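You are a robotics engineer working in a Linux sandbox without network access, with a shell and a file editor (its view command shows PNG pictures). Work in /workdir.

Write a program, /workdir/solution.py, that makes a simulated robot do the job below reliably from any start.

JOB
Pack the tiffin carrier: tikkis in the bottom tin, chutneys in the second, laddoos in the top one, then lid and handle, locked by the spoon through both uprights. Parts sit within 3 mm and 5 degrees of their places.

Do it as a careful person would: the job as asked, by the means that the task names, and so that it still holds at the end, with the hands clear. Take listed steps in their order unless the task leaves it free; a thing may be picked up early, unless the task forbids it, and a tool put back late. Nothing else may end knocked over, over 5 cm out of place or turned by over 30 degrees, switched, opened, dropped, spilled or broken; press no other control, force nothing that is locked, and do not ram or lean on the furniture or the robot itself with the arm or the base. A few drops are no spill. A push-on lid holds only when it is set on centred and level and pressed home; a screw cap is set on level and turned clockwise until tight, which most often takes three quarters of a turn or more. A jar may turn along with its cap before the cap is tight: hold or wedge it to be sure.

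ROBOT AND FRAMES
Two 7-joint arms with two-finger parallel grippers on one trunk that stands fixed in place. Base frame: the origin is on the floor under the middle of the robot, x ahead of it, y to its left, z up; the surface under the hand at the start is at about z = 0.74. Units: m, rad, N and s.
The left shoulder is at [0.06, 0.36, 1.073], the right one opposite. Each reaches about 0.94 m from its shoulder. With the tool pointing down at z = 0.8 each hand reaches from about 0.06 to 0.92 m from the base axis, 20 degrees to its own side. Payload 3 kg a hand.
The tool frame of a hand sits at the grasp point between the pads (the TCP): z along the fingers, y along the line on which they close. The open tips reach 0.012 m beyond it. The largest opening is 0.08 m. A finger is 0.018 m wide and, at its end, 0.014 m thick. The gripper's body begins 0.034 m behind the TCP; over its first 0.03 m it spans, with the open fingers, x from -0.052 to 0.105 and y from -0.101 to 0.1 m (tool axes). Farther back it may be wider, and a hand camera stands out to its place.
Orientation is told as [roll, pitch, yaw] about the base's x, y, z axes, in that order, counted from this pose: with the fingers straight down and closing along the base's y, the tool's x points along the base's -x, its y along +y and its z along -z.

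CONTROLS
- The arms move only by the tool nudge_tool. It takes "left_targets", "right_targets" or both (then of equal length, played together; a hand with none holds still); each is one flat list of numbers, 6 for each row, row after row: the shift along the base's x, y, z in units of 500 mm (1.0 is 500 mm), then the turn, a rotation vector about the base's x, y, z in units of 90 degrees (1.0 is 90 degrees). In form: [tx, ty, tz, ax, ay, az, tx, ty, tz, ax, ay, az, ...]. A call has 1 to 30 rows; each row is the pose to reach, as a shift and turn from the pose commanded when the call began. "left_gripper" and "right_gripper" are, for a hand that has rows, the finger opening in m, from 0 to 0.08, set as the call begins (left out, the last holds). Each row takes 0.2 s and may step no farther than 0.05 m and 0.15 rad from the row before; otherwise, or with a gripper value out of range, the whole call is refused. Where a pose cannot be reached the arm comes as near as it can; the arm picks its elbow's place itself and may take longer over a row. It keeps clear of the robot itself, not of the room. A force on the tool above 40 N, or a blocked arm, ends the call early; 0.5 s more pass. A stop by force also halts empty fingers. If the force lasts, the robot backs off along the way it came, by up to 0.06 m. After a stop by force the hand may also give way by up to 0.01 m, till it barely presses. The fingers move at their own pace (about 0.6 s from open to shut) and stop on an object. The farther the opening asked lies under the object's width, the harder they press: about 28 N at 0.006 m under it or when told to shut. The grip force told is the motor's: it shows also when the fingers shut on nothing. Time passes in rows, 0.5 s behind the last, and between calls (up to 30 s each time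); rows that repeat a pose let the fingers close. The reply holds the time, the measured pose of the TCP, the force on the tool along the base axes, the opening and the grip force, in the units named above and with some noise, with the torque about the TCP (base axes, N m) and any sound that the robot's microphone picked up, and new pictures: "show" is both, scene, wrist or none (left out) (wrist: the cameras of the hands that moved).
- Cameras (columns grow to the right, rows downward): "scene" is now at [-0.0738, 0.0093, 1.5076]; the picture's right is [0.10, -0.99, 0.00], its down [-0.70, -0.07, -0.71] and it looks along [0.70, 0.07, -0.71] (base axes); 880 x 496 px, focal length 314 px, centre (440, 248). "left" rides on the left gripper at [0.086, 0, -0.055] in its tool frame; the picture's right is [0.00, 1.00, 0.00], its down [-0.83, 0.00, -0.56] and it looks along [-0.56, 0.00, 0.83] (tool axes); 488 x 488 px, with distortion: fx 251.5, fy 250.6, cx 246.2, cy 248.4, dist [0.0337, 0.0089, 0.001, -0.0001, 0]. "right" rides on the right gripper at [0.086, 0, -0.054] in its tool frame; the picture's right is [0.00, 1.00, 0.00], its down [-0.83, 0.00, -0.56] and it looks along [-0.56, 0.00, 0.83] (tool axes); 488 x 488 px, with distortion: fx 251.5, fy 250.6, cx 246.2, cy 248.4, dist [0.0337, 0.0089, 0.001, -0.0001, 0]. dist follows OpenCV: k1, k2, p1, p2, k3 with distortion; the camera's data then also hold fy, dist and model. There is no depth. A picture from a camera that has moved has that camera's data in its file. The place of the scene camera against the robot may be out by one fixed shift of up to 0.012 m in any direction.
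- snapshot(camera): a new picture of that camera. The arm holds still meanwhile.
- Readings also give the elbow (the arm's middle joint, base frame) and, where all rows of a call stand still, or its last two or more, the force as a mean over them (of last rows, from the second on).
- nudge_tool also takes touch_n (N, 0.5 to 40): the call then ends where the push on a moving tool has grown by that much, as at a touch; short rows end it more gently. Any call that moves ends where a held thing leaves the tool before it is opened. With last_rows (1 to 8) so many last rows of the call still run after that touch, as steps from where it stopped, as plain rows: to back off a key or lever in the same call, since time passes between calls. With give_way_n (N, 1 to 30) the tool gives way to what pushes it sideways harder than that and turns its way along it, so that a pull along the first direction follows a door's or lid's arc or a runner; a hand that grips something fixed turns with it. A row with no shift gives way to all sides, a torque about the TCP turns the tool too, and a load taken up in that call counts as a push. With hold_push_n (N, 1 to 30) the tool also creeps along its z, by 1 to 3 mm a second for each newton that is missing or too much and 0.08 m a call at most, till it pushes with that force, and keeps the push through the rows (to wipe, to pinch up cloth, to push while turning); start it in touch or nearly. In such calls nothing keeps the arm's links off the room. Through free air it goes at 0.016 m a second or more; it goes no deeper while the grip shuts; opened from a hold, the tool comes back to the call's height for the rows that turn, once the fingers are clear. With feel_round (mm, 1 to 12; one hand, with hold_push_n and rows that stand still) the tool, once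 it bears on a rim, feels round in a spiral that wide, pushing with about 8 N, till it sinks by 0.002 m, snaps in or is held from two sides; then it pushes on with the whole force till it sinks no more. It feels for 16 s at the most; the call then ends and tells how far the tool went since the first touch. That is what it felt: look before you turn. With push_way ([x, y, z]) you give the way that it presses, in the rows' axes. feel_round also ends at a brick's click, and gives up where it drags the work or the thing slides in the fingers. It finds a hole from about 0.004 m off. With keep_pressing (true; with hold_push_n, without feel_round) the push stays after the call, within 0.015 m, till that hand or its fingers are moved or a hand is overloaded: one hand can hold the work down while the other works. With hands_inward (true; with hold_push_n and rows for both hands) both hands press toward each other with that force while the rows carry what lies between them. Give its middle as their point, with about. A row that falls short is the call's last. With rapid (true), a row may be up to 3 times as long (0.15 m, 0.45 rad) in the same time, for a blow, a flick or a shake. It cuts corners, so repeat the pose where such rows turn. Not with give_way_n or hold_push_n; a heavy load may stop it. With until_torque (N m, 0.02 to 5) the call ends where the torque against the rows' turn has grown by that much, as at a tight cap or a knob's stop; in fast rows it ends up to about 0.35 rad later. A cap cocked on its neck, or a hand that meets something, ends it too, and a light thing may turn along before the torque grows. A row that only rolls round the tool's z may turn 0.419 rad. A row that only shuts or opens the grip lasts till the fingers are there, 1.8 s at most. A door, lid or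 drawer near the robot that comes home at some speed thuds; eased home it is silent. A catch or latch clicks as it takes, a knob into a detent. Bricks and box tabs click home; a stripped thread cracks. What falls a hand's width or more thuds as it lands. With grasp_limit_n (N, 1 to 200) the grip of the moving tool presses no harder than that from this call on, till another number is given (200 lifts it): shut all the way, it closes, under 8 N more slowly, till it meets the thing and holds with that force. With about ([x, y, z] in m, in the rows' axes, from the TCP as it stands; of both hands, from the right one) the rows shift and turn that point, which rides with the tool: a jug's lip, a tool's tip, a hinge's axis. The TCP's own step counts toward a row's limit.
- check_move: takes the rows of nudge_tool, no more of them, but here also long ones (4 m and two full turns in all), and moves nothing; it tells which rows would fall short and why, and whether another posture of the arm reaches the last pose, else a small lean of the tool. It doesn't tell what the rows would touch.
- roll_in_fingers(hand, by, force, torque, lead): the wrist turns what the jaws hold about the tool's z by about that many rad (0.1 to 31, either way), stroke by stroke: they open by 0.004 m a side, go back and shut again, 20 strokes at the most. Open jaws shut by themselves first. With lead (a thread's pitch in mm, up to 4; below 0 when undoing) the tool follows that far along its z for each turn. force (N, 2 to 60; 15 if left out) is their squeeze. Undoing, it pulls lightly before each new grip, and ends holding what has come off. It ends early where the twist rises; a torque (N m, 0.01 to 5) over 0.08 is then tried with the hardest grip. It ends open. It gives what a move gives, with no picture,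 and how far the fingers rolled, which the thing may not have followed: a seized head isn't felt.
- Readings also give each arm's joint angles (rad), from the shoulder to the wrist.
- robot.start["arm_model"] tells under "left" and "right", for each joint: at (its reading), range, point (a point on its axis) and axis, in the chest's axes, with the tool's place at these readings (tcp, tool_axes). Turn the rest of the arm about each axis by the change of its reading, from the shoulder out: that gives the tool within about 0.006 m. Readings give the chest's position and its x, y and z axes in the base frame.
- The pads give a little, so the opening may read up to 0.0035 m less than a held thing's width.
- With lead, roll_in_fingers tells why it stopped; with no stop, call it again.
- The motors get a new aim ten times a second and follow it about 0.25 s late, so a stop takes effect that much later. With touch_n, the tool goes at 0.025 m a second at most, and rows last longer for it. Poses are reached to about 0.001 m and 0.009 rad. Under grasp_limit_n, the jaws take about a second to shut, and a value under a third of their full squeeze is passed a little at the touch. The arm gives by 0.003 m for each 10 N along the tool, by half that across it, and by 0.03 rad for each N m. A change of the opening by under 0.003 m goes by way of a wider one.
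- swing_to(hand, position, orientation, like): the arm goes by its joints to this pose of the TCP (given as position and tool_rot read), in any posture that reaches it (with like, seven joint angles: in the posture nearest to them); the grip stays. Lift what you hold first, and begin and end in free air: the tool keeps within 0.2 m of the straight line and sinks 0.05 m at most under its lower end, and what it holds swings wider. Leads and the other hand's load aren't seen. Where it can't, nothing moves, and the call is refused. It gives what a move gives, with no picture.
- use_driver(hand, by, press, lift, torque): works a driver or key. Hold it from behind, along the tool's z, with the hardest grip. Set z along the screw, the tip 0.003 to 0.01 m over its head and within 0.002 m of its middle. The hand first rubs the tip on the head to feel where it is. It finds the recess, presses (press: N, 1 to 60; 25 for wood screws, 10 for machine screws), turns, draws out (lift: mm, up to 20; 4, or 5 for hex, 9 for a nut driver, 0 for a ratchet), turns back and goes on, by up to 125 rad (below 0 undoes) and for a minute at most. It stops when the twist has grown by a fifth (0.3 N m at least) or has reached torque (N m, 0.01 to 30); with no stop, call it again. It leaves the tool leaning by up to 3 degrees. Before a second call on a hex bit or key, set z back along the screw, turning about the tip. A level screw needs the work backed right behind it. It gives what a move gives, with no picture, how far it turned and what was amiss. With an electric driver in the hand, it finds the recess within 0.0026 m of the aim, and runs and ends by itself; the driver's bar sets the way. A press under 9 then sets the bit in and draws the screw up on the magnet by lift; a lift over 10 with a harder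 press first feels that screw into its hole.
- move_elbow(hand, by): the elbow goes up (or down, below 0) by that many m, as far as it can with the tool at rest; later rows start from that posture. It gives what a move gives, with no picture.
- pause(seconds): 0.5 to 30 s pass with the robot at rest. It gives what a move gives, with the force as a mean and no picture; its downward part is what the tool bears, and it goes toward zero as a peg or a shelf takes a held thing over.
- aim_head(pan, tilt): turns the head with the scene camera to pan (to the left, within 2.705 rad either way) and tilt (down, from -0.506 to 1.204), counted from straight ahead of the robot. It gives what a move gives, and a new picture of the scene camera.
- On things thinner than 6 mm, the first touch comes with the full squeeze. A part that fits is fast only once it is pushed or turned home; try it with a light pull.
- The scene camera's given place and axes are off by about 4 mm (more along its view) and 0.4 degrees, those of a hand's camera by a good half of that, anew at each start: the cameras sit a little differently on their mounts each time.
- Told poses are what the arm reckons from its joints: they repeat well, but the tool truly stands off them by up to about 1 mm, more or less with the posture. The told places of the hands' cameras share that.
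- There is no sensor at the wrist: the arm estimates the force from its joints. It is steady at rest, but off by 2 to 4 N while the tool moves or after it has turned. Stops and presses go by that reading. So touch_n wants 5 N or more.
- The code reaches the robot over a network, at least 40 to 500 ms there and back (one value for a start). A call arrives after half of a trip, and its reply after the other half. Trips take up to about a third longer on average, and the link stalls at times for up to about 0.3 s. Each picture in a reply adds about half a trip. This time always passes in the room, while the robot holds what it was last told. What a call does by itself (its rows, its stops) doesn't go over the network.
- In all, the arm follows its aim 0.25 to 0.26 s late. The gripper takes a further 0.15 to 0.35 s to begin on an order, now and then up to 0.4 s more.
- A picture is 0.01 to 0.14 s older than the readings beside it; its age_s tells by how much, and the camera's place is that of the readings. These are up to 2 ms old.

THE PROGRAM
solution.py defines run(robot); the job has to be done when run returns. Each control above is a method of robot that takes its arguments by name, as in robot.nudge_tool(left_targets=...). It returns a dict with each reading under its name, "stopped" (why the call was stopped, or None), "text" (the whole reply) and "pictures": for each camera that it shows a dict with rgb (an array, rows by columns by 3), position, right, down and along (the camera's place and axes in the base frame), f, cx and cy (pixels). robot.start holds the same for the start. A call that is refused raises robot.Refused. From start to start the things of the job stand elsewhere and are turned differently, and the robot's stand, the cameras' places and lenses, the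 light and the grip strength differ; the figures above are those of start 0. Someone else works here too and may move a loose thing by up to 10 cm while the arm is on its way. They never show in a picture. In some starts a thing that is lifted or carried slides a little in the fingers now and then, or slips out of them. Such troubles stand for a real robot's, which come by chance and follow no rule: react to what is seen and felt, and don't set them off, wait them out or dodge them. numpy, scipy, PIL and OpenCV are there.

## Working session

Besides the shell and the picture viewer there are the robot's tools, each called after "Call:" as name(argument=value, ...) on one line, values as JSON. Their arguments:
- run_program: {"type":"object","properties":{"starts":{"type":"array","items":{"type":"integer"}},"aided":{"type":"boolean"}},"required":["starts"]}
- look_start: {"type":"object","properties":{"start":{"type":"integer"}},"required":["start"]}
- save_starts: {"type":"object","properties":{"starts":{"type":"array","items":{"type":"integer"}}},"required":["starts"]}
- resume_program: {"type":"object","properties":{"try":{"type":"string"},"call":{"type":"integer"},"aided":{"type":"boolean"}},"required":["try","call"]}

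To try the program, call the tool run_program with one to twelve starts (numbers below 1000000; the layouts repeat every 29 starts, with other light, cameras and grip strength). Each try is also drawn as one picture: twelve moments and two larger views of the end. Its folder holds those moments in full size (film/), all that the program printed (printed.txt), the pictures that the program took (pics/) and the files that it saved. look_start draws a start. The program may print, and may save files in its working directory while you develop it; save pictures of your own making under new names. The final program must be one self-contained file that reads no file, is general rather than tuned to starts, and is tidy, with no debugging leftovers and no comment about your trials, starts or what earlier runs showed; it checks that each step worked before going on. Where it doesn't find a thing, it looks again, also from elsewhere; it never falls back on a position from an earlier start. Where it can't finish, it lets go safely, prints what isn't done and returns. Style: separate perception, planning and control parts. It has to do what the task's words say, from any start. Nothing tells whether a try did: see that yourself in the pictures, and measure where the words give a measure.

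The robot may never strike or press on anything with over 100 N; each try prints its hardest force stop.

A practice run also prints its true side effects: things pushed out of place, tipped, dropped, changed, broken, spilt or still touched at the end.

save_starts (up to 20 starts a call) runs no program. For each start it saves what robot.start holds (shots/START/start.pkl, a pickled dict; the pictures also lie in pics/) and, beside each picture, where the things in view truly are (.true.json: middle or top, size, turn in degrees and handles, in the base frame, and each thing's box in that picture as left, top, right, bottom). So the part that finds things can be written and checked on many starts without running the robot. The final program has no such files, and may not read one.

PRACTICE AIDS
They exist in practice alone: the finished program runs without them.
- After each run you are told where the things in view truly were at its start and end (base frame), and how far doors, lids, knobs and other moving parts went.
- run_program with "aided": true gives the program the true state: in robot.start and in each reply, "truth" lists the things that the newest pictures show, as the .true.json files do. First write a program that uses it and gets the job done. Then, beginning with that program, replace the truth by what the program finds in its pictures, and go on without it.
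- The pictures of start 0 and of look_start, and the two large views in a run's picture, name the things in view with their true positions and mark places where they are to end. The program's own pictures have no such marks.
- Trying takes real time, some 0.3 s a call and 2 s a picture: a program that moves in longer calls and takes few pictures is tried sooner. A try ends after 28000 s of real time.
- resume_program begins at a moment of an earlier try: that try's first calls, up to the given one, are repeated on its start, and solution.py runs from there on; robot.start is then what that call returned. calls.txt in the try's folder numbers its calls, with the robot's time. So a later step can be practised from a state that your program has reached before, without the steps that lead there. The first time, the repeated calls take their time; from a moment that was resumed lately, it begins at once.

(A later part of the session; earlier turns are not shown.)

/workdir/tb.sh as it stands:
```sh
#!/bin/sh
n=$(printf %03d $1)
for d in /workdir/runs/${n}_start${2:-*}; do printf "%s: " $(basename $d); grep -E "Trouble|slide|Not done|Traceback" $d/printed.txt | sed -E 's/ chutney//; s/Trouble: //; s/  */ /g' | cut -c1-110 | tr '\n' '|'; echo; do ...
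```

```bash
cd /workdir; ./tb.sh 23
```

```text
023_start12: 
023_start3: [94] the tikki is not in the fingers|
023_start4: 
023_start7: 
023_start8: [68] the tikki is not in the fingers|[125] no hand can bring the tikki to its place|[333] the left arm was stopped in row 15 (left hand): the held thing left the tool; the commanded pose is now |[375] no hand can bring the laddoo to its place|[399] no hand can bring the laddoo to its place|[435] no hand can bring the laddoo to its place|[471] no hand can bring the laddoo to its place|[507] no hand can bring the laddoo to its place|[544] no hand can bring the laddoo to its place|[581] no hand can bring the laddoo to its place|[582] Not done; not in place: laddoo, lid, handle, spoon|
023_start9: 
```

```bash
cd /workdir && ls && wc -l src/*.py && ./tb.sh 023 8
```

```text
build.sh
cal.py
card1.pkl
delta1.pkl
dev.py
e1.py
e2.py
e3.py
e4.py
e5.py
ed.py
explib.py
f1.txt
f2.txt
fake.py
fd.py
fing.py
geo.py
j.py
j2.py
j3.py
lay.py
lib.py
m2.py
m3.py
m4.py
mk.py
mount.pkl
o1.txt
o2.txt
pics
pr.sh
rec.py
res.py
runs
s80.pkl
scenes
sh.py
shots
sm.sh
solution.py
src
src_old1
start0
t1.py
t10.py
t11.py
t12.py
t13.py
t14.py
t15.py
t16.py
t17.py
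t2.py
t20.py
t21.py
t22.py
t23.py
t3.py
t30.py
t31.py
t32.py
t33.py
t34.py
t35.py
t36.py
t37.py
t38.py
t39.py
t4.py
t40.py
t5.py
t6.py
t7.py
t8.py
t9.py
t_survey.py
tab.py
tb.sh
tr.py
v
vw.py
w1.py
x1.py
x2.py
   109 src/00_head.py
   402 src/20_camera.py
   265 src/30_shapes.py
   444 src/40_find.py
   366 src/50_plan.py
   172 src/60_control.py
   572 src/70_job.py
  2330 total
019_start8: grep: /workdir/runs/019_start8/printed.txt: No such file or directory
```

```bash
cd /workdir && cat src/00_head.py src/50_plan.py
```

```text
"""Packs a three-tin tiffin carrier with two arms.

The file has four parts: perception (pictures to poses), planning (poses to
reachable, collision-free hand poses), control (hand poses to robot calls) and
the job itself, which runs the steps in order and checks each of them.
Poses are 4x4 matrices in the base frame; units are m, rad and N.
"""
import copy
import itertools
from functools import partial

import cv2
import numpy as np
from scipy import fft, ndimage
from scipy.optimize import least_squares
from scipy.spatial import cKDTree
from scipy.spatial.transform import Rotation

# ============================================================================
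# Geometry
# ============================================================================

X, Y, Z = np.eye(3)
DEG = np.pi / 180
TOOL_DOWN = np.diag([-1.0, 1.0, -1.0])


def norm(v):
    return np.sqrt(np.einsum("...i,...i", v, v))


def unit(v):
    v = np.asarray(v, float)
    return v / np.maximum(norm(v), 1e-12)[..., None]


def turn(vector):
    """Rotation matrix of a rotation vector."""
    return Rotation.from_rotvec(vector).as_matrix()


def turn_vector(matrix):
    return Rotation.from_matrix(matrix).as_rotvec()


def turn_onto(a, b):
    """The smallest rotation that takes direction a to direction b."""
    axis = np.cross(a, b)
    if norm(axis) < 1e-9:
        return np.eye(3) if a @ b > 0 else turn(np.pi * unit(np.cross(a, X + 0.1 * Y)))
    return turn(unit(axis) * np.arctan2(norm(axis), a @ b))


def heading(angle):
    return np.stack([np.cos(angle), np.sin(angle), np.zeros_like(angle)], -1)


def bearing(v):
    return np.arctan2(v[..., 1], v[..., 0])


def wrap(angle, period=2 * np.pi):
    return (angle + period / 2) % period - period / 2


def make_pose(position=(0, 0, 0), rotation=None):
    pose = np.eye(4)
    pose[:3, 3] = position
    if rotation is not None:
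        pose[:3, :3] = rotation
    return pose


def level_pose(position, yaw=0.0):
    return make_pose(position, turn(yaw * Z))


def inverse(pose):
    return make_pose(-pose[:3, :3].T @ pose[:3, 3], pose[:3, :3].T)


def apply(pose, points):
    return np.asarray(points, float) @ pose[:3, :3].T + pose[:3, 3]


def shifted(pose, shift):
    return make_pose(pose[:3, 3] + shift, pose[:3, :3])


def stepped(pose, step):
    """The pose shifted by step[:3] and turned about its own origin by step[3:]."""
    return make_pose(pose[:3, 3] + step[:3], turn(step[3:]) @ pose[:3, :3])


def step_between(a, b):
    return np.r_[b[:3, 3] - a[:3, 3], turn_vector(b[:3, :3] @ a[:3, :3].T)]


def blend(a, b, share):
    return stepped(a, share * step_between(a, b))


def tilt_of(pose):
    return np.arccos(np.clip(pose[2, 2], -1, 1))


def flat_distance(a, b):
    return norm(a[:2, 3] - b[:2, 3])


# ============================================================================
# Planning: room and reach
# ============================================================================

SHOULDERS = {"left": np.array([0.06, 0.36, 1.073]), "right": np.array([0.06, -0.36, 1.073])}
MIDDLE_TWIST = {"left": -45 * DEG, "right": 45 * DEG}
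CAMERA_PLACE, CAMERA_DEPRESSION = np.array([0.086, 0, -0.054]), 56 * DEG
FINGER_WIDTH = 0.018
CARRY_Z = 0.822
MARGINS = np.array([1, 2, 3, 5, 8, 12, 22])  # sideways clearances, in mm
MARGIN_COSTS = np.array([6, 3.7, 2.2, 1, 0.4, 0.1, 0])
LIFT_COST = 400


def tapered(spacing, *sections):
    """Points on the end and sides of a block whose sections are (z, x from, x to, y from, y to)."""
    def slab(z, x0, x1, y0, y1, filled=False):
        points = Box((x0, y0, z), (x1, y1, z)).skin(spacing)
        rim = np.isin(points[:, 0], (x0, x1)) | np.isin(points[:, 1], (y0, y1))
        return np.unique(points[rim | filled], axis=0)

    return np.vstack([slab(*sections[0], filled=True)] + [
        slab(*section) for a, b in zip(sections, sections[1:])
        for section in np.linspace(a, b, len(ticks(b[0], a[0], spacing)))[1:]])


FINGER = tapered(0.003, (0.012, -0.009, 0.009, 0, 0.014), (-0.004, -0.009, 0.009, 0, 0.015),
                 (-0.025, -0.0105, 0.0105, 0, 0.0264), (-0.034, -0.0105, 0.0105, 0, 0.0264))
HAND_BODY = np.vstack([
    tapered(0.005, (-0.0335, -0.016, 0.016, -0.099, 0.099), (-0.038, -0.020, 0.020, -0.103, 0.103),
            (-0.107, -0.027, 0.027, -0.103, 0.103)),
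    tapered(0.005, *[(z, -0.054, -0.028, -0.018, 0.018) for z in (-0.043, -0.082)]),  # drive
    tapered(0.005, *[(z, 0.071, 0.109, -0.023, 0.023) for z in (-0.046, -0.082)]),  # camera
    tapered(0.005, *[(z, 0.028, 0.075, -0.012, 0.012) for z in (-0.066, -0.09)]),  # its stalk
    tapered(0.005, *[(z, -0.040, 0.040, 0.02, 0.089) for z in (-0.110, -0.145)]),  # wrist's bulge
    Cup(0.047, -0.17, -0.107, -0.107).skin(0.005)])


def hand_points(opening):
    """Points on the hand, in the tool frame."""
    finger = FINGER + opening / 2 * Y
    return np.vstack([finger, finger * (1, -1, 1), HAND_BODY])


def twist_of(side, tools):
    """How far the last joint is from the middle of its range, roughly."""
    yaw = np.arctan2(-tools[..., 1, 0] - tools[..., 0, 1], tools[..., 1, 1] - tools[..., 0, 0])
    return wrap(yaw - bearing(tools[..., :3, 3] - SHOULDERS[side]) - MIDDLE_TWIST[side])


def wrist_of(side, tools):
    """The middle of the wrist and the axis that it bends about."""
    axis = tools[..., :3, 2]
    behind = tools[..., :3, 3] - 0.207 * axis
    hinge = unit(np.cross(axis, SHOULDERS[side] - behind))
    return behind + 0.088 * np.cross(hinge, axis), hinge


def posture_cost(side, tools):
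    """0 for a comfortable pose, more near the arm's limits, infinite beyond them."""
    to_wrist = wrist_of(side, tools)[0] - SHOULDERS[side]
    strains = np.array([(norm(to_wrist) - 0.655) / 0.061, (0.42 - norm(to_wrist)) / 0.15,
                        (abs(twist_of(side, tools)) - 120 * DEG) / (32 * DEG),
                        (-0.2 - (unit(to_wrist) * tools[..., :3, 2]).sum(-1)) / 0.3]).clip(0)
    return np.where(strains.max(0) > 1, np.inf, 3 * (strains ** 2).sum(0)
                    + 0.05 * abs(twist_of(side, tools) + MIDDLE_TWIST[side]))


def rest_poses(things):
    """Where the hands wait: not far beyond the mats, since a wall may stand beside the table."""
    mats = [thing.position[1] for thing in things if thing.shape in MATS]
    asides = {"left": max(mats, default=0) - 0.04, "right": min(mats, default=0) + 0.04}
    ranges = {"left": (0.2, 0.45), "right": (-0.25, 0.0)}
    return {side: make_pose(SHOULDERS[side] - 0.06 * Z
                            + 0.6 * heading(np.arcsin(np.clip(aside, *ranges[side]) / 0.6)), TOOL_DOWN)
            for side, aside in asides.items()}


class Relief:
    """The height of what stands on the table, per square mm, widened by each of the margins."""

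    def __init__(self, things, shunned=()):
        """Tool poses like the shunned ones cost more."""
        self.shunned = shunned
        left, right = (rest[1, 3] for rest in rest_poses(things).values())
        self.lanes = {"left": (right + 0.27, left + 0.03), "right": (right - 0.03, left - 0.27)}
        heights = np.full(2 * np.array(MAP_SIZE), TABLE_Z, np.float32)
        for thing in things:
            skin = thing.skin()
            np.maximum.at(heights, cells_of(skin, 2), skin[:, 2].astype(np.float32))
        layers = []
        for step in np.diff(MARGINS, prepend=0):
            disc = norm(np.dstack(np.mgrid[-step:step + 1, -step:step + 1])) <= step + 0.45
            layers.append(heights := cv2.dilate(heights, disc.astype(np.uint8)))
        self.layers = np.dstack(layers)

    def heights(self, points):
        return self.layers[cells_of(points, 2)]

    def lifts(self, side, tools, points):
        """Per tool pose and margin: how far a hand with these points must rise to be clear."""
        points = points @ tools[:, :3, :3].transpose(0, 2, 1) + tools[:, None, :3, 3]
        wrist, hinge = wrist_of(side, tools)
        barrel = np.stack([wrist + along * hinge + across * np.cross(hinge, Z) - 0.056 * Z
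                           for along in np.linspace(-0.1, 0.1, 7) for across in (-0.02, 0.02)], 1)
        return np.maximum((self.heights(points) - points[..., 2:].astype(np.float32)).max(1) + 0.0012,
                          (self.heights(barrel)[..., -1:] - barrel[..., 2:]).max(1))

    def cheapest(self, side, tools, points, most_lift, extra=0.0):
        """Of several tool poses the best: its cost, the lift that it needs, and its index."""
        costs, lifts = posture_cost(side, tools) + extra, np.zeros(len(tools))
        low, high = self.lanes[side]
        across = np.array([tools[:, 1, 3], wrist_of(side, tools)[0][:, 1]])
        costs[(across.min(0) < low) | (across.max(0) > high)] = np.inf
        for tool in self.shunned:
            costs += 4 * (np.abs(tools - tool) < (0.2, 0.2, 0.2, 0.02)).all((1, 2))
        totals = costs.copy()
        for thinning, count in [(29, len(tools)), (5, 48), (1, 16)]:
            order = np.argsort(totals)
            kept = order[:count][np.isfinite(totals[order[:count]])]
            totals[:] = np.inf
            if len(kept):
                needed = self.lifts(side, tools[kept], points[::thinning]).clip(0)
                prices = np.where(needed > most_lift, np.inf, MARGIN_COSTS + LIFT_COST * needed)
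                totals[kept] = costs[kept] + prices.min(1)
                lifts[kept] = needed[np.arange(len(kept)), prices.argmin(1)]
        return totals.min(), lifts[totals.argmin()], totals.argmin()

    def gate(self, side, tool, points):
        """The roomiest pose a little above a tight one, to come and go by."""
        offsets = revolved([(0, 0.055), (0.004, 0.055), (0.008, 0.055)], 0.005)
        gates = np.array([shifted(tool, offset) for offset in offsets])
        return gates[(self.lifts(side, gates, points) <= 0).sum(1).argmax()]

    def route(self, side, start, goal, points):
        """A path that rises from the start, passes over everything and comes down on the goal."""
        stops = [start, goal]
        twist = twist_of(side, goal) - twist_of(side, start)
        twist += wrap(bearing(goal[:3, 3] - SHOULDERS[side]) - bearing(start[:3, 3] - SHOULDERS[side]))
        if abs(twist) > 2.4:
            upright = turn(twist / 2 * Z) @ turn_onto(start[:3, 2], -Z) @ start[:3, :3]
            stops.insert(1, make_pose((start[:3, 3] + goal[:3, 3]) / 2, upright))
        path = [start] + [blend(a, b, share) for a, b in zip(stops, stops[1:])
                          for share in np.linspace(0, 1, 21)[1:]]
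        needed = [tool[2, 3] + max(0, lift + 0.015, CARRY_Z - apply(tool, points)[:, 2].min())
                  for tool, lift in zip(path, self.lifts(side, np.array(path), points[::3])[:, -1])]
        needed = ndimage.maximum_filter1d(needed, 3)
        needed = np.minimum(np.maximum.accumulate(needed), np.maximum.accumulate(needed[::-1])[::-1])
        return [shifted(tool, (z - tool[2, 3]) * Z) for tool, z in zip(path, needed)] + [goal]


# ============================================================================
# Planning: grips
# ============================================================================

ALL_SPINS = np.arange(0, 360, 3) * DEG
AHEAD = np.arange(-30, 31, 15) * DEG


class Grip:
    """A way to hold a shape: the spot on it, where on the pads that lies, and the hand's lean."""

    def __init__(self, spot, width, pad=(0, 0, 0), yaw=0, pitch=0, roll=0, spins=ALL_SPINS,
                 force=200, room=0.016, slack=0.0, cost=0.0):
        lean = turn(yaw * DEG * Z) @ turn(roll * DEG * X) @ turn(pitch * DEG * Y)
        self.tool = make_pose(spot, lean @ TOOL_DOWN) @ make_pose(-np.array(pad))
        self.width, self.spins, self.force, self.slack = width, spins, force, slack
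        self.opening, self.release = width + room, width + 0.004
        self.cost = cost + (np.hypot(pitch, roll) / 25) ** 2


def food_grips(shape, height, depth, leans, offsets=(0,)):
    pitches = [0, *leans, *(-lean for lean in leans)]
    return [Grip(height * Z, 2 * shape.radius, (offset * np.sign(pitch), 0, depth), pitch=pitch,
                 force=10, room=room, slack=0.002, cost=cost + 300 * offset)
            for pitch in pitches for offset in offsets for room, cost in [(0.016, 0), (0.007, 2)]]


def rim_grips(height, depth):
    return [Grip((0, TIN_WALL / 2 - TIN_RADIUS, height - depth), TIN_WALL, pitch=pitch, room=0.014)
            for pitch in range(-40, 41, 10)]


GRIPS = {
    TIKKI: food_grips(TIKKI, 0.0, 0.005, (11, 14, 17, 20, 30, 40, 50, 60), (0, 0.003)),
    LADDOO: food_grips(LADDOO, 0.0, 0.005, range(9, 64, 9)),
    MINT: food_grips(MINT, 0.012, 0.006, range(8, 73, 8)),
    TAMARIND: food_grips(TAMARIND, 0.012, 0.006, range(8, 73, 8)),
    TIN: rim_grips(TIN_HEIGHT, 0.013),
    LID: rim_grips(LID_HEIGHT, -0.004),
    FRAME: [Grip((UPRIGHT_X, 0, 0.146), 0.0025, yaw=yaw, pitch=pitch, spins=(0, np.pi), room=0.02)
            for yaw in (-90, 90) for pitch in (0, -15, 15, -30, 30)],
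    HANDLE: [Grip(GRIP_Z * Z, 2 * GRIP_RADIUS, 0.003 * Z, pitch=pitch, roll=roll, spins=(0, np.pi),
                  room=0.024, cost=abs(pitch) / 15)
             for pitch in (0, -20, 20) for roll in (0, -15, 15, -30, 30, -45, 45)],
    SPOON: [Grip((along - STEM_HALF, 0, STEM_HEIGHT / 2), STEM_WIDTH, depth * Z, pitch=pitch,
                 spins=(0,), room=0.012)
            for along, depth, pitch in [(0.012, 0.004, 0), (0.012, 0.004, -15), (0.0125, 0.0035, -30)]],
}
GRIPS_IN_TIN = {**GRIPS, TIKKI: GRIPS[TIKKI] + food_grips(TIKKI, 0.003, 0.009, (11, 14, 17, 20))}
SPOON_MIDDLE_GRIPS = [
    Grip((along, 0, STEM_HEIGHT / 2), STEM_WIDTH, 0.005 * Z, yaw=yaw, roll=roll, spins=(0,),
         room=0.012, slack=0.0055, cost=20 * (along + 0.055))
    for along in (-0.055, -0.04, -0.025) for yaw in (0, 180) for roll in range(-32, 33, 8)]


def spun(pose, spins):
    """A pose turned about its own z, by one angle or by each of several."""
    turns = np.tile(np.eye(4), np.shape(spins) + (1, 1))
    turns[..., :3, :3] = turn(np.multiply.outer(spins, Z))
    return pose @ turns


class Transfer:
    """How one hand moves one thing: the grip, the thing's spin at both ends, and lifts."""

    def __init__(self, cost, side, grip, spin, raised, goal, goal_spin, drop):
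        self.cost, self.side, self.grip, self.spin, self.raised = cost, side, grip, spin, raised
        self.goal, self.goal_spin, self.drop = goal, goal_spin, drop


def plan_transfer(relief, thing, goals, most_drop=0.0, sides=("right", "left"), grips=None):
    """The cheapest way to bring a thing to one of the goal poses, or None."""
    best = None
    for grip in sorted(grips or GRIPS[thing.shape], key=lambda grip: grip.cost) if goals else []:
        taking, leaving = hand_points(grip.opening), hand_points(grip.release)
        holds = spun(np.eye(4), grip.spins) @ grip.tool
        for side in sides:
            cost = grip.cost + 0.7 * sides.index(side)
            if best and cost >= best.cost:
                continue
            take, raised, first = relief.cheapest(side, thing.pose @ holds, taking, grip.slack)
            if take == np.inf or best and cost + take >= best.cost:
                continue
            ends = np.vstack([shifted(goal, raised * Z) @ holds for goal in goals])
            tilts = np.repeat([tilt_of(goal) - tilt_of(goals[0]) for goal in goals], len(holds))
            leave, drop, last = relief.cheapest(side, ends, leaving, most_drop, 8 * tilts)
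            if cost + take + leave < (best.cost if best else np.inf):
                best = Transfer(cost + take + leave, side, grip, grip.spins[first], raised,
                                last // len(holds), grip.spins[last % len(holds)], drop)
    return best


# ============================================================================
# Planning: places
# ============================================================================

def free_distance(things):
    """Per cell of the table map: how far the nearest of the things is."""
    free = np.ones(MAP_SIZE, np.uint8)
    for thing in things:
        free[cells_of(thing.skin())] = 0
    return cv2.distanceTransform(free, cv2.DIST_L2, 5) * CELL


def working_area(scene, inset):
    """Mask of the table map's cells on the mats or between them, that far in from their ends."""
    corners = np.vstack([mat.skin()[::500] for mat in scene.furnishings if mat.shape in MATS])
    area = np.zeros(MAP_SIZE, np.uint8)
    cv2.fillConvexPoly(area, cv2.convexHull(np.int32(cells_of(corners)).T[:, ::-1].copy()), 1)
    return cv2.distanceTransform(area, cv2.DIST_L2, 5) * CELL > inset


def viewpoint(relief, side, target, distance, depression, azimuths=ALL_SPINS[::5], keep_from=None):
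    """A free tool pose from which a hand's camera looks down on a point at about some angle."""
    points = hand_points(0.08)
    other_hand = None if keep_from is None else cKDTree(keep_from)
    for farther in np.linspace(0, 1, 6):
        angle = depression + 0.4 * farther * (40 * DEG - depression)
        tools = []
        for azimuth, above in itertools.product(azimuths, (0, 12 * DEG, 24 * DEG)):
            pitch = np.clip(angle - above - CAMERA_DEPRESSION, -40 * DEG, 0)
            rotation = turn(azimuth * Z) @ turn(pitch * Y) @ TOOL_DOWN
            sight = np.cos(angle) * heading(azimuth) - np.sin(angle) * Z
            eye = target - (distance + 0.1 * farther) * sight
            tool = make_pose(eye - rotation @ CAMERA_PLACE, rotation)
            if not other_hand or other_hand.query(apply(tool, points[::3]))[0].min() > 0.035:
                tools.append(tool)
        if tools:
            cost, _, best = relief.cheapest(side, np.array(tools), points + 0.015 * Z, 0)
            if cost < np.inf:
                return tools[best]
    return None


def spoon_place(scene):
    """Where the spoon lies with its bowl on one of the handle's rests and its stem on the other."""
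    mat = [thing for thing in scene.furnishings if thing.shape is MATS[0]][0]
    first, second = (np.array([x, y, REST_Z - TABLE_Z]) for x, y in HANDLE_RESTS)
    span = norm(second - first)
    slope = make_pose(rotation=turn(BOWL_DEPTH / span * Y))
    return (mat.pose @ level_pose(second, 90 * DEG) @ slope
            @ make_pose((STEM_HALF + BOWL_LENGTH / 2 - span) * X))


def farther_shoulder():
    """Per cell of the table map: how far the farther one of the shoulders is."""
    return np.max([norm((MAP_POINTS - shoulder)[..., :2]) for shoulder in SHOULDERS.values()], 0)


def frame_stand(scene):
    """Where the empty frame should stand for both arms to work at it; that may be where it is."""
    frame = scene.frame
    beside_mats, beside_parts, beside_all = (
        free_distance(things) - FRAME_RADIUS
        for things in (scene.furnishings, scene.loose_ones(*STACK), scene.loose))
    covered = sum(~away_from([food], FRAME_RADIUS + 0.012 + food.shape.radius)
                  for food in scene.loose if food.shape.tint)
    far, from_left = farther_shoulder(), norm((MAP_POINTS - SHOULDERS["left"])[..., :2])
    costs = (far.clip(0.70) + 2 * (far - 0.81).clip(0) + 2 * (0.6 - from_left).clip(0)
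             + 3 * (0.015 - beside_mats).clip(0) + (0.04 - beside_all).clip(0, 0.028)
             + 0.025 * covered + 0.1 * norm((MAP_POINTS - frame.position)[..., :2]))
    askew = wrap(bearing(frame.pose[:3, 0]) - 90 * DEG, np.pi)
    allowed = (beside_mats > 0.006) & (beside_parts > 0.012) & working_area(scene, 0.05)
    _, place, merit = next(peaks(np.where(allowed, -costs, -9), 1, 0.01))
    if merit == -9 or abs(askew) < 15 * DEG and costs[cells_of(frame.position)] + merit < 0.03:
        return frame.pose
    return level_pose((*place, TABLE_Z), 90 * DEG)


def is_hemmed_in(food, frame, furnishings):
    """Whether the carrier would cover a piece of food, or keep the hands from it in its turn."""
    turn_of_food = [food.shape in menu for menu in MENU].index(True)
    tins = [Thing(TIN, seat(frame, level)) for level in range(turn_of_food + 1)]
    plan = plan_transfer(Relief([frame, *tins, *furnishings]), food, [food.pose])
    return (flat_distance(food.pose, frame.pose) < FRAME_RADIUS + 0.01 + food.shape.radius
            or not plan or plan.cost > 14)


def parking_places(scene, food, keep_free=()):
    """Free, flat places where a piece of food will stand upright when it is let go."""
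    others = [other for other in [*scene.besides(food), *keep_free] if other.shape not in MATS]
    frames = [other for other in others if other.shape is FRAME]
    floors, room = scene.floor_z(MAP_POINTS), free_distance(others)
    flat = ndimage.maximum_filter(floors, 35) == ndimage.minimum_filter(floors, 35)
    merits = 3 * room.clip(0, 0.06) + 2 * free_distance(frames).clip(0, 0.1) - farther_shoulder()
    allowed = flat & working_area(scene, 0.005) & (room > food.shape.radius + 0.01)
    places = []
    for cell, place, merit in peaks(np.where(allowed, merits, -9), 3, 0.04):
        for pose in leanings(level_pose((*place, 0)), 15 * DEG, 4) if merit > -9 else []:
            lowest = apply(pose, food.shape.skin)[:, 2].min()
            places.append(shifted(pose, (floors[cell] + 0.0015 - lowest) * Z))
    return places


def food_places(scene, food):
    """The unclaimed places for a piece of food on the top tin's floor, moved to where it fits."""
    shape, back = food.shape, inverse(scene.tin_floor())
    others = [(other.shape, apply(back, other.position)[:2])
              for other in scene.packed if other is not food]
    places = list(np.array(scene.menu()[shape]))
    for kind, spot in others:
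        if kind is shape:
            places.pop(norm(places - spot).argmin())
    spots = revolved([(r, 0) for r in ticks(0, TIN_RADIUS - 0.006 - shape.radius, 0.001)], 0.001)
    spots = np.vstack([*places, spots[:, :2]])
    for kind, spot in others:
        spots = spots[norm(spots - spot) > shape.radius + kind.radius + 0.001]
    return [make_pose((*spots[norm(spots - place).argmin()], shape.height / 2))
            for place in places if len(spots)]


def packing_order(food):
    """Food that lies on something else comes first, then the rest from right to left."""
    return food.position[2] < MAT_Z + food.shape.height / 2 + 0.005, food.position[1]
```

```bash
cd /workdir && cat src/60_control.py src/70_job.py | head -420
```

```text
# ============================================================================
# Control
# ============================================================================

REST_SWIVEL = -0.25


class Trouble(Exception):
    """A step did not go as planned; the job looks again and tries anew."""


def require(condition, trouble):
    if not condition:
        raise Trouble(trouble)


def timed_legs(path, stride):
    """Cuts a path at its corners into legs of rows that speed up and slow down gently."""
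    points = path[:1]
    for pose in path[1:]:
        if np.abs(step_between(points[-1], pose)).max() > 5e-5:
            points.append(pose)
    if len(points) == 1:
        return [points]
    steps = np.array([step_between(a, b) for a, b in zip(points, points[1:])])
    steps /= np.repeat([stride, 0.135], 3)
    marks = np.r_[0, np.cumsum(np.maximum(norm(steps[:, :3]), norm(steps[:, 3:])))]
    corners = marks[np.r_[True, (unit(steps[1:]) * unit(steps[:-1])).sum(1) < 0.4, True]]
    cuts = np.unique(np.concatenate([ticks(a, b, 19) for a, b in zip(corners, corners[1:])]))
    legs = []
    for begin, length in zip(cuts, np.diff(cuts)):
        rows = np.arange(np.ceil(length + min(2, 2 * length)))
        speeds = np.minimum(3, np.minimum(rows + 1, len(rows) - rows))
        places = np.interp(begin + length * np.cumsum(speeds) / speeds.sum(), marks,
                           np.arange(len(points)))
        legs.append([blend(points[k], points[k + 1], place - k) for k, place in
                     zip(np.minimum(places.astype(int), len(points) - 2), places)])
    return legs


class Rig:
    """The robot, its latest readings and its two arms."""

    def __init__(self, robot):
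        self.robot, self.readings = robot, dict(robot.start)
        self.arms = {side: Arm(self, side) for side in ("left", "right")}
        self.left, self.right = self.arms.values()

    def call(self, control, **arguments):
        try:
            reply = getattr(self.robot, control)(**arguments)
        except self.robot.Refused as refusal:
            raise Trouble(f"{control} was refused: {refusal}") from refusal
        self.readings.update(reply)
        return reply

    def nudge(self, rows, **options):
        """Plays rows of poses on one arm or both. Gives why that stopped early, or None."""
        count = max(map(len, rows.values()))
        for arm, poses in rows.items():
            steps = [step_between(arm.aim, pose) for pose in (poses + poses[-1:] * count)[:count]]
            options[arm.side + "_targets"] = (steps / np.repeat([0.5, np.pi / 2], 3)).ravel().tolist()
        stopped = self.call("nudge_tool", **options)["stopped"]
        for arm, poses in rows.items():
            lost = stopped or arm.miss(poses[-1]) > 0.003
            arm.aim = blend(poses[-1], arm.pose, 1 if lost else 0.2)
        return stopped

    def go_both(self, goals):
        """Moves both arms straight through free air."""
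        legs = {arm: timed_legs([arm.aim, goal], 0.045) for arm, goal in goals.items()}
        for k in range(max(map(len, legs.values()))):
            stopped = self.nudge({arm: own[k] + own[k][-1:] for arm, own in legs.items() if k < len(own)})
            if stopped:
                raise Trouble(f"the arms were stopped: {stopped}")


class Arm:
    """One arm with its gripper and camera."""

    def __init__(self, rig, side):
        self.rig, self.side = rig, side
        self.mount = inverse(self.pose) @ camera_pose(rig.readings["pictures"][side])
        self.mount_error = np.zeros(6)
        self.aim = self.pose  # the commanded pose, which rows count from

    def reading(self, name):
        return np.array(self.rig.readings[f"{self.side}_{name}"], float)

    @property
    def pose(self):
        attitude = Rotation.from_euler("xyz", self.reading("tool_rot")).as_matrix()
        return make_pose(self.reading("position"), attitude @ TOOL_DOWN)

    @property
    def opening(self):
        return float(self.reading("width"))

    @property
    def swivel(self):
        """The upper arm's roll, which drifts from move to move and swings the elbow out."""
        return self.reading("joint angles")[2]

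    def straighten(self):
        """Resets the swivel. The hand must be in free air, pointing down and unturned."""
        inward = bearing(self.aim[:3, 3] - SHOULDERS[self.side]) * np.sign(MIDDLE_TWIST[self.side])
        self.aim = self.pose
        self.rig.call("swing_to", hand=self.side, position=self.reading("position").tolist(),
                      orientation=self.reading("tool_rot").tolist(),
                      like=[inward - REST_SWIVEL, 0.2, REST_SWIVEL, 2.0, 0.0, 1.0, inward])

    def look(self, with_readings=False):
        """A view from the hand. Once the mount is calibrated, the arm's reading gives its place."""
        if with_readings:
            self.rig.nudge({self: [self.aim]}, show="wrist")
        else:
            self.rig.call("snapshot", camera=self.side)
        picture = dict(self.rig.readings["pictures"][self.side])
        tool = camera_pose(picture) @ inverse(self.mount)
        if self.mount_error.any():
            picture["position"] = picture["position"] + (self.reading("position") - tool[:3, 3])
            tool[:3, 3] = self.reading("position")
        view = View(picture, tool, self.opening)
        view.correct(self.mount_error)
        return view

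    def play(self, path, stride, dwell=0, **options):
        """Follows a path in as few calls as it can. Gives why that stopped early, or None."""
        calls = []
        for leg in timed_legs([self.aim, *path], stride):
            if calls and len(calls[-1]) + len(leg) <= 22:
                calls[-1] += leg
            else:
                calls.append(leg)
        calls[-1] += calls[-1][-1:] * dwell
        for rows in calls:
            if stopped := self.rig.nudge({self: rows}, **options):
                return stopped
        return None

    def miss(self, goal):
        """How far the tool is from a pose; a turn counts by what it moves 0.1 m away."""
        step = step_between(self.pose, goal)
        return max(norm(step[:3]), 0.1 * norm(step[3:]))

    def go(self, *path, stride=0.04, opening=None):
        """Follows a path through free air, setting the fingers on the way."""
        options = {} if opening is None else {self.side + "_gripper": opening}
        for way in (path, path[-1:]):
            if stopped := self.play(way, stride, dwell=1, **options):
                raise Trouble(f"the {self.side} arm was {stopped}")
            if self.miss(path[-1]) < 0.003:
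                return
        raise Trouble(f"the {self.side} arm fell {self.miss(path[-1]):.3f} m short")

    def feel(self, *path, touch=9, stride=0.04):
        """Follows a path slowly until a touch. Gives how far from its end the tool stopped."""
        stopped = self.play(path, stride, touch_n=touch)
        if stopped: print("feel", (step_between(path[-1], self.pose) * 1e3).round(1), stopped[:70], self.reading("force"))  # DBG
        if stopped and "as much as was asked" not in stopped:
            raise Trouble(f"the {self.side} arm was {stopped}")
        return norm(path[-1][:3, 3] - self.pose[:3, 3])

    def fingers(self, opening, force=200):
        self.rig.nudge({self: [self.aim]}, grasp_limit_n=force, **{self.side + "_gripper": opening})
        for _ in range(4):
            before = self.opening
            if abs(before - opening) < 0.001 or opening == 0 and self.reading("finger_force") > 5:
                break
            self.rig.call("pause", seconds=0.5)


# ============================================================================
# Control: looking, taking and putting down
# ============================================================================

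# Per stop: x, the left hand's y, the right hand's y, z, and how many degrees the hands turn in.
SURVEY = [(0.56, 0.17, -0.32, 1.10, 0), (0.56, 0.40, -0.10, 1.10, 0), (0.56, 0.60, 0.12, 1.10, 0),
          (0.68, 0.50, 0.0, 1.02, 0), (0.68, 0.25, -0.22, 1.02, 0)]
SIDE_SURVEY = [(0.77, 0.28, -0.13, 1.02, 70), (0.77, 0.55, -0.34, 1.02, 70),
               (0.57, 0.55, -0.36, 1.00, 40), (0.55, 0.30, -0.12, 1.00, 40)]
WIDE_OPEN = 0.08


class Hold:
    """A thing in a hand."""

    def __init__(self, arm, thing, plan):
        self.arm, self.thing, self.plan = arm, thing, plan
        self.origin, self.in_hand = thing.pose, inverse(arm.aim) @ thing.pose
        self.way_back = []  # tool poses to pass before the thing is free to be lifted

    def points(self):
        return np.vstack([hand_points(self.plan.grip.width),
                          apply(self.in_hand, self.thing.shape.skin[::7])])

    def tool_for(self, pose, above=0.0):
        return shifted(pose @ inverse(self.in_hand), above * Z)

    def is_firm(self):
        width = self.plan.grip.width
        return 0.7 * width - 0.0008 < self.arm.opening < width + 0.006

    def check(self, *views, blockers=()):
        """Makes sure that the thing is still held, and measures how it lies in the fingers."""
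        shape = self.thing.shape
        require(self.is_firm(), f"the {shape.name} is not in the fingers")
        if views:
            tool = self.arm.pose if shape is SPOON else views[0].tool
            in_hand = fit_in_hand(shape, self.in_hand, tool, views, blockers)
            require(in_hand is not None, f"the {shape.name} lies amiss in the fingers")
            self.in_hand, self.thing.pose = in_hand, tool @ in_hand

    def look(self):
        """Checks the hold in the hand's own picture, unless that cannot tell how the thing lies."""
        view, shape = self.arm.look(), self.thing.shape
        unclear = shape is SPOON or shape.tint and tilt_of(self.origin) > DEG
        self.check(*[] if unclear else [view])
        return view


class Worker:
    """The robot at the table: what it knows of the scene, and its basic skills."""

    def __init__(self, robot):
        self.rig, self.scene, self.hold = Rig(robot), Scene(), None
        self.shunned = []  # tool poses at which something went wrong

    def relief(self, *left_out):
        return Relief(self.scene.besides(*left_out), self.shunned)

    def survey(self, stops):
        """Looks over the whole table with both hands' cameras and finds everything anew."""
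        views = {arm: [] for arm in self.rig.arms.values()}
        for x, left_y, right_y, z, inward in stops:
            self.rig.go_both({arm: make_pose((x, y, z), turn(yaw * DEG * Z) @ TOOL_DOWN)
                              for arm, y, yaw in zip(views, (left_y, right_y), (-inward, inward))})
            for arm in views:
                views[arm].append(arm.look())
        for arm in views:
            if not arm.mount_error.any():
                arm.mount_error = calibrate_mount(views[arm])
        __import__("pickle").dump({a.side: a.mount_error for a in views}, open("mount.pkl", "wb"))  # DBG
        require(self.scene.find_all(sum(views.values(), [])), "the frame is not to be seen")
        print("scene", [(t.shape.name, t.position.round(3).tolist(), round(tilt_of(t.pose) / DEG)) for t in self.scene.things])  # DBG

    def refind(self, thing, views, spread):
        held = [self.hold.thing] if self.hold else []
        shaded = thing in self.scene.packed
        require(follow(thing, views, self.scene.blockers(thing) + held, spread, shaded),
                f"the {thing.shape.name} is not where it was")

    def look_at(self, arm, target, distance, depression, **choices):
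        tool = viewpoint(self.relief(), arm.side, target, distance, depression * DEG, **choices)
        require(tool is not None, f"the {arm.side} hand finds no place to look from")
        self.travel(arm, tool, WIDE_OPEN)
        return arm.look(with_readings=bool(self.hold))

    def travel(self, arm, goal, opening=None, stay_above=False):
        """Brings a hand, with what it holds, over everything to a pose or to above it."""
        hold = self.hold if self.hold and self.hold.arm is arm else None
        points = hold.points() if hold else hand_points(max(arm.opening, opening or 0))
        path = self.relief(hold and hold.thing).route(arm.side, arm.aim, goal, points)
        arm.go(*path[:-1] if stay_above else path, opening=opening)

    def retire(self, arm):
        """Brings an arm to its side of the table, and its elbow up."""
        rest = rest_poses(self.scene.furnishings)[arm.side]
        if arm.miss(rest) > 0.02:
            self.travel(arm, rest, WIDE_OPEN)
        if abs(arm.swivel - REST_SWIVEL) > 0.2:
            arm.straighten()

    def call_on(self, side):
        """Gives one arm the table, in a good posture; the other goes to its side."""
        for arm in sorted(self.rig.arms.values(), key=lambda arm: arm.side == side):
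            if arm.side != side or abs(arm.swivel) > 0.55:
                self.retire(arm)
        return self.rig.arms[side]

    def grip(self, thing, plan):
        """Shuts the fingers on a thing, after a last look at it."""
        name = thing.shape.name
        require(plan, f"no hand can bring the {name} to its place")
        arm, grip = self.call_on(plan.side), plan.grip
        print("take", thing.shape.name, plan.side, "cost", round(plan.cost, 1), "lean", round(tilt_of(grip.tool @ make_pose((0, 0, 0), TOOL_DOWN)) / DEG), "raised", round(plan.raised * 1e3, 1), "drop", round(plan.drop * 1e3, 1))  # DBG
        thing.pose = spun(thing.pose, plan.spin)
        self.travel(arm, shifted(thing.pose @ grip.tool, 0.075 * Z), max(0.05, grip.opening))
        self.refind(thing, [arm.look()], LYING if thing.shape.tint else STANDING)
        tool = shifted(thing.pose @ grip.tool, plan.raised * Z)
        arm.go(shifted(tool, 0.04 * Z), opening=grip.opening)
        require(arm.feel(tool) < 0.003, f"the fingers met something on their way to the {name}")
        self.hold = Hold(arm, thing, plan)
        arm.fingers(0, grip.force)
        print("width", arm.opening, arm.reading("finger_force"))  # DBG
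        self.hold.check()
        return self.hold

    def take(self, thing, plan):
        """Grips a thing and lifts it a little."""
        hold = self.grip(thing, plan)
        hold.arm.go(shifted(hold.arm.aim, 0.03 * Z), stride=0.02)
        hold.look()
        return hold

    def let_go(self, *way_out):
        """Opens the fingers just enough and draws the hand back, straight up if no way is given."""
        hold, arm = self.hold, self.hold.arm
        if hold.is_firm():
            hold.thing.pose = arm.pose @ hold.in_hand
        self.hold = None
        arm.fingers(min(max(hold.plan.grip.release, arm.opening + 0.004, 0.011), WIDE_OPEN))
        arm.go(*way_out or [shifted(arm.aim, 0.075 * Z)], stride=0.025)

    def move(self, thing, goals, **choices):
        """Carries a thing to one of some poses in the open. Gives the arm, or None if none can."""
        plan = plan_transfer(self.relief(thing), thing, goals, **choices)
        if not plan:
            return None
        hold = self.take(thing, plan)
        goal = shifted(spun(goals[plan.goal], plan.goal_spin), plan.drop * Z)
        self.travel(hold.arm, hold.tool_for(goal, 0.04))
        hold.look()
        require(hold.arm.feel(hold.tool_for(goal, 0.02), hold.tool_for(goal, -0.0005)) < 0.007,
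                f"something lies where the {thing.shape.name} was to go")
        self.let_go()
        return hold.arm

    def slide(self, thing, goal, most_cost=np.inf):
        """Draws a thing a few mm along what it stands on. Tells whether a hand could get at it."""
        plan = plan_transfer(self.relief(thing), thing, [thing.pose])
        if within_reach := bool(plan) and plan.cost < most_cost:
            hold = self.grip(thing, plan)
            print("slide", thing.shape.name, ((goal[:3, 3] - thing.position) * 1e3).round(1))  # DBG
            hold.arm.feel(shifted(hold.arm.aim, (goal[:3, 3] - thing.position) * (1, 1, 0)))
            self.let_go()
        return within_reach

    def put_back(self):
        """Returns what is held to where it was taken from, and lets go of it in any case."""
        if hold := self.hold:
            try:
                self.rig.call("pause", seconds=1.0)
                if hold.is_firm() and hold.way_back:
                    require(hold.arm.feel(*hold.way_back) < 0.005, "the way back is blocked")
                if hold.is_firm() and hold.arm.miss(hold.tool_for(hold.origin)) > 0.006:
                    self.travel(hold.arm, hold.tool_for(hold.origin, 0.03))
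                    hold.arm.feel(hold.tool_for(hold.origin))
            finally:
                self.let_go()

    def make_safe(self):
        """Empties the hands and brings them to their sides, as far as that can be done."""
        arms = sorted(self.rig.arms.values(), key=lambda arm: -arm.aim[2, 3])
        for step in [self.put_back] + [partial(self.retire, arm) for arm in 2 * arms]:
            try:
                step()
            except Trouble as trouble:
                print(f"Trouble while making safe: {trouble}")


# ============================================================================
# The job
# ============================================================================

MOST_SETBACKS = 7  # in a row, without any progress between them
MOST_CORRECTIONS = 5  # of the food's places, per tin
OFF, FAR_OFF = 0.0028, 0.005  # food that lies far off its place takes the room of the next piece


class Job(Worker):
    """Packs the carrier step by step, and goes on from whatever state a setback has left."""

    def __init__(self, robot):
        super().__init__(robot)
        self.filled, self.corrections = 0, 0

    def loose(self, shape):
        things = self.scene.loose_ones(shape)
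        require(things, f"a {shape.name} is not to be seen")
        return things

    # ---- checking the carrier

    def inspect(self):
        """Measures the frame, its topmost part and the food in that, from three sides."""
        scene, frame, part = self.scene, self.scene.frame, self.scene.arrived()
        nearer = min(self.rig.arms.values(), key=lambda arm: flat_distance(arm.aim, frame.pose))
        arm, target = self.call_on(nearer.side), seat(frame, max(1, len(scene.stack)))[:3, 3]
        sides = np.arange(25, 56, 10) * DEG * (1 if arm.pose[1, 0] < 0 else -1)
        views = [self.look_at(arm, frame.position + 0.1 * Z, 0.26, 48, azimuths=sides),
                 self.look_at(arm, target, 0.22, 80, azimuths=AHEAD),
                 self.look_at(arm, frame.position + 0.1 * Z, 0.26, 48, azimuths=-sides)]
        top = part if part and part.shape is not SPOON else [frame, *scene.stack][-1]
        if top is frame:
            self.refind(frame, views, STANDING_FLAT)
            frame.pose = levelled(frame.pose, TABLE_Z)
            return
        self.refind(top, views, spread_of())
        require(scene.find_uprights(views, top), "the frame is not where it was")
        if part and part.shape is SPOON:
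            found = find_on_stack(scene, views)
            require(found, "the spoon is not in the uprights")
            part.pose = found[0].pose
        if not part and self.filled < len(scene.stack) <= len(MENU):
            scene.count_packed(Overlay(views))

    def refind_carrier(self, view):
        """Measures the carrier's top again in one view; the rest of it goes along."""
        scene = self.scene
        top = [scene.frame, *scene.stack][-1]
        before = top.pose
        self.refind(top, [view], STANDING_FLAT)
        shift, top.pose = top.position - before[:3, 3], before
        require(norm(shift) < 0.006, "the carrier has moved")
        scene.move_carrier(shifted(scene.frame.pose, shift * (1, 1, 0)))

    # ---- the frame, the tins and the lid
```

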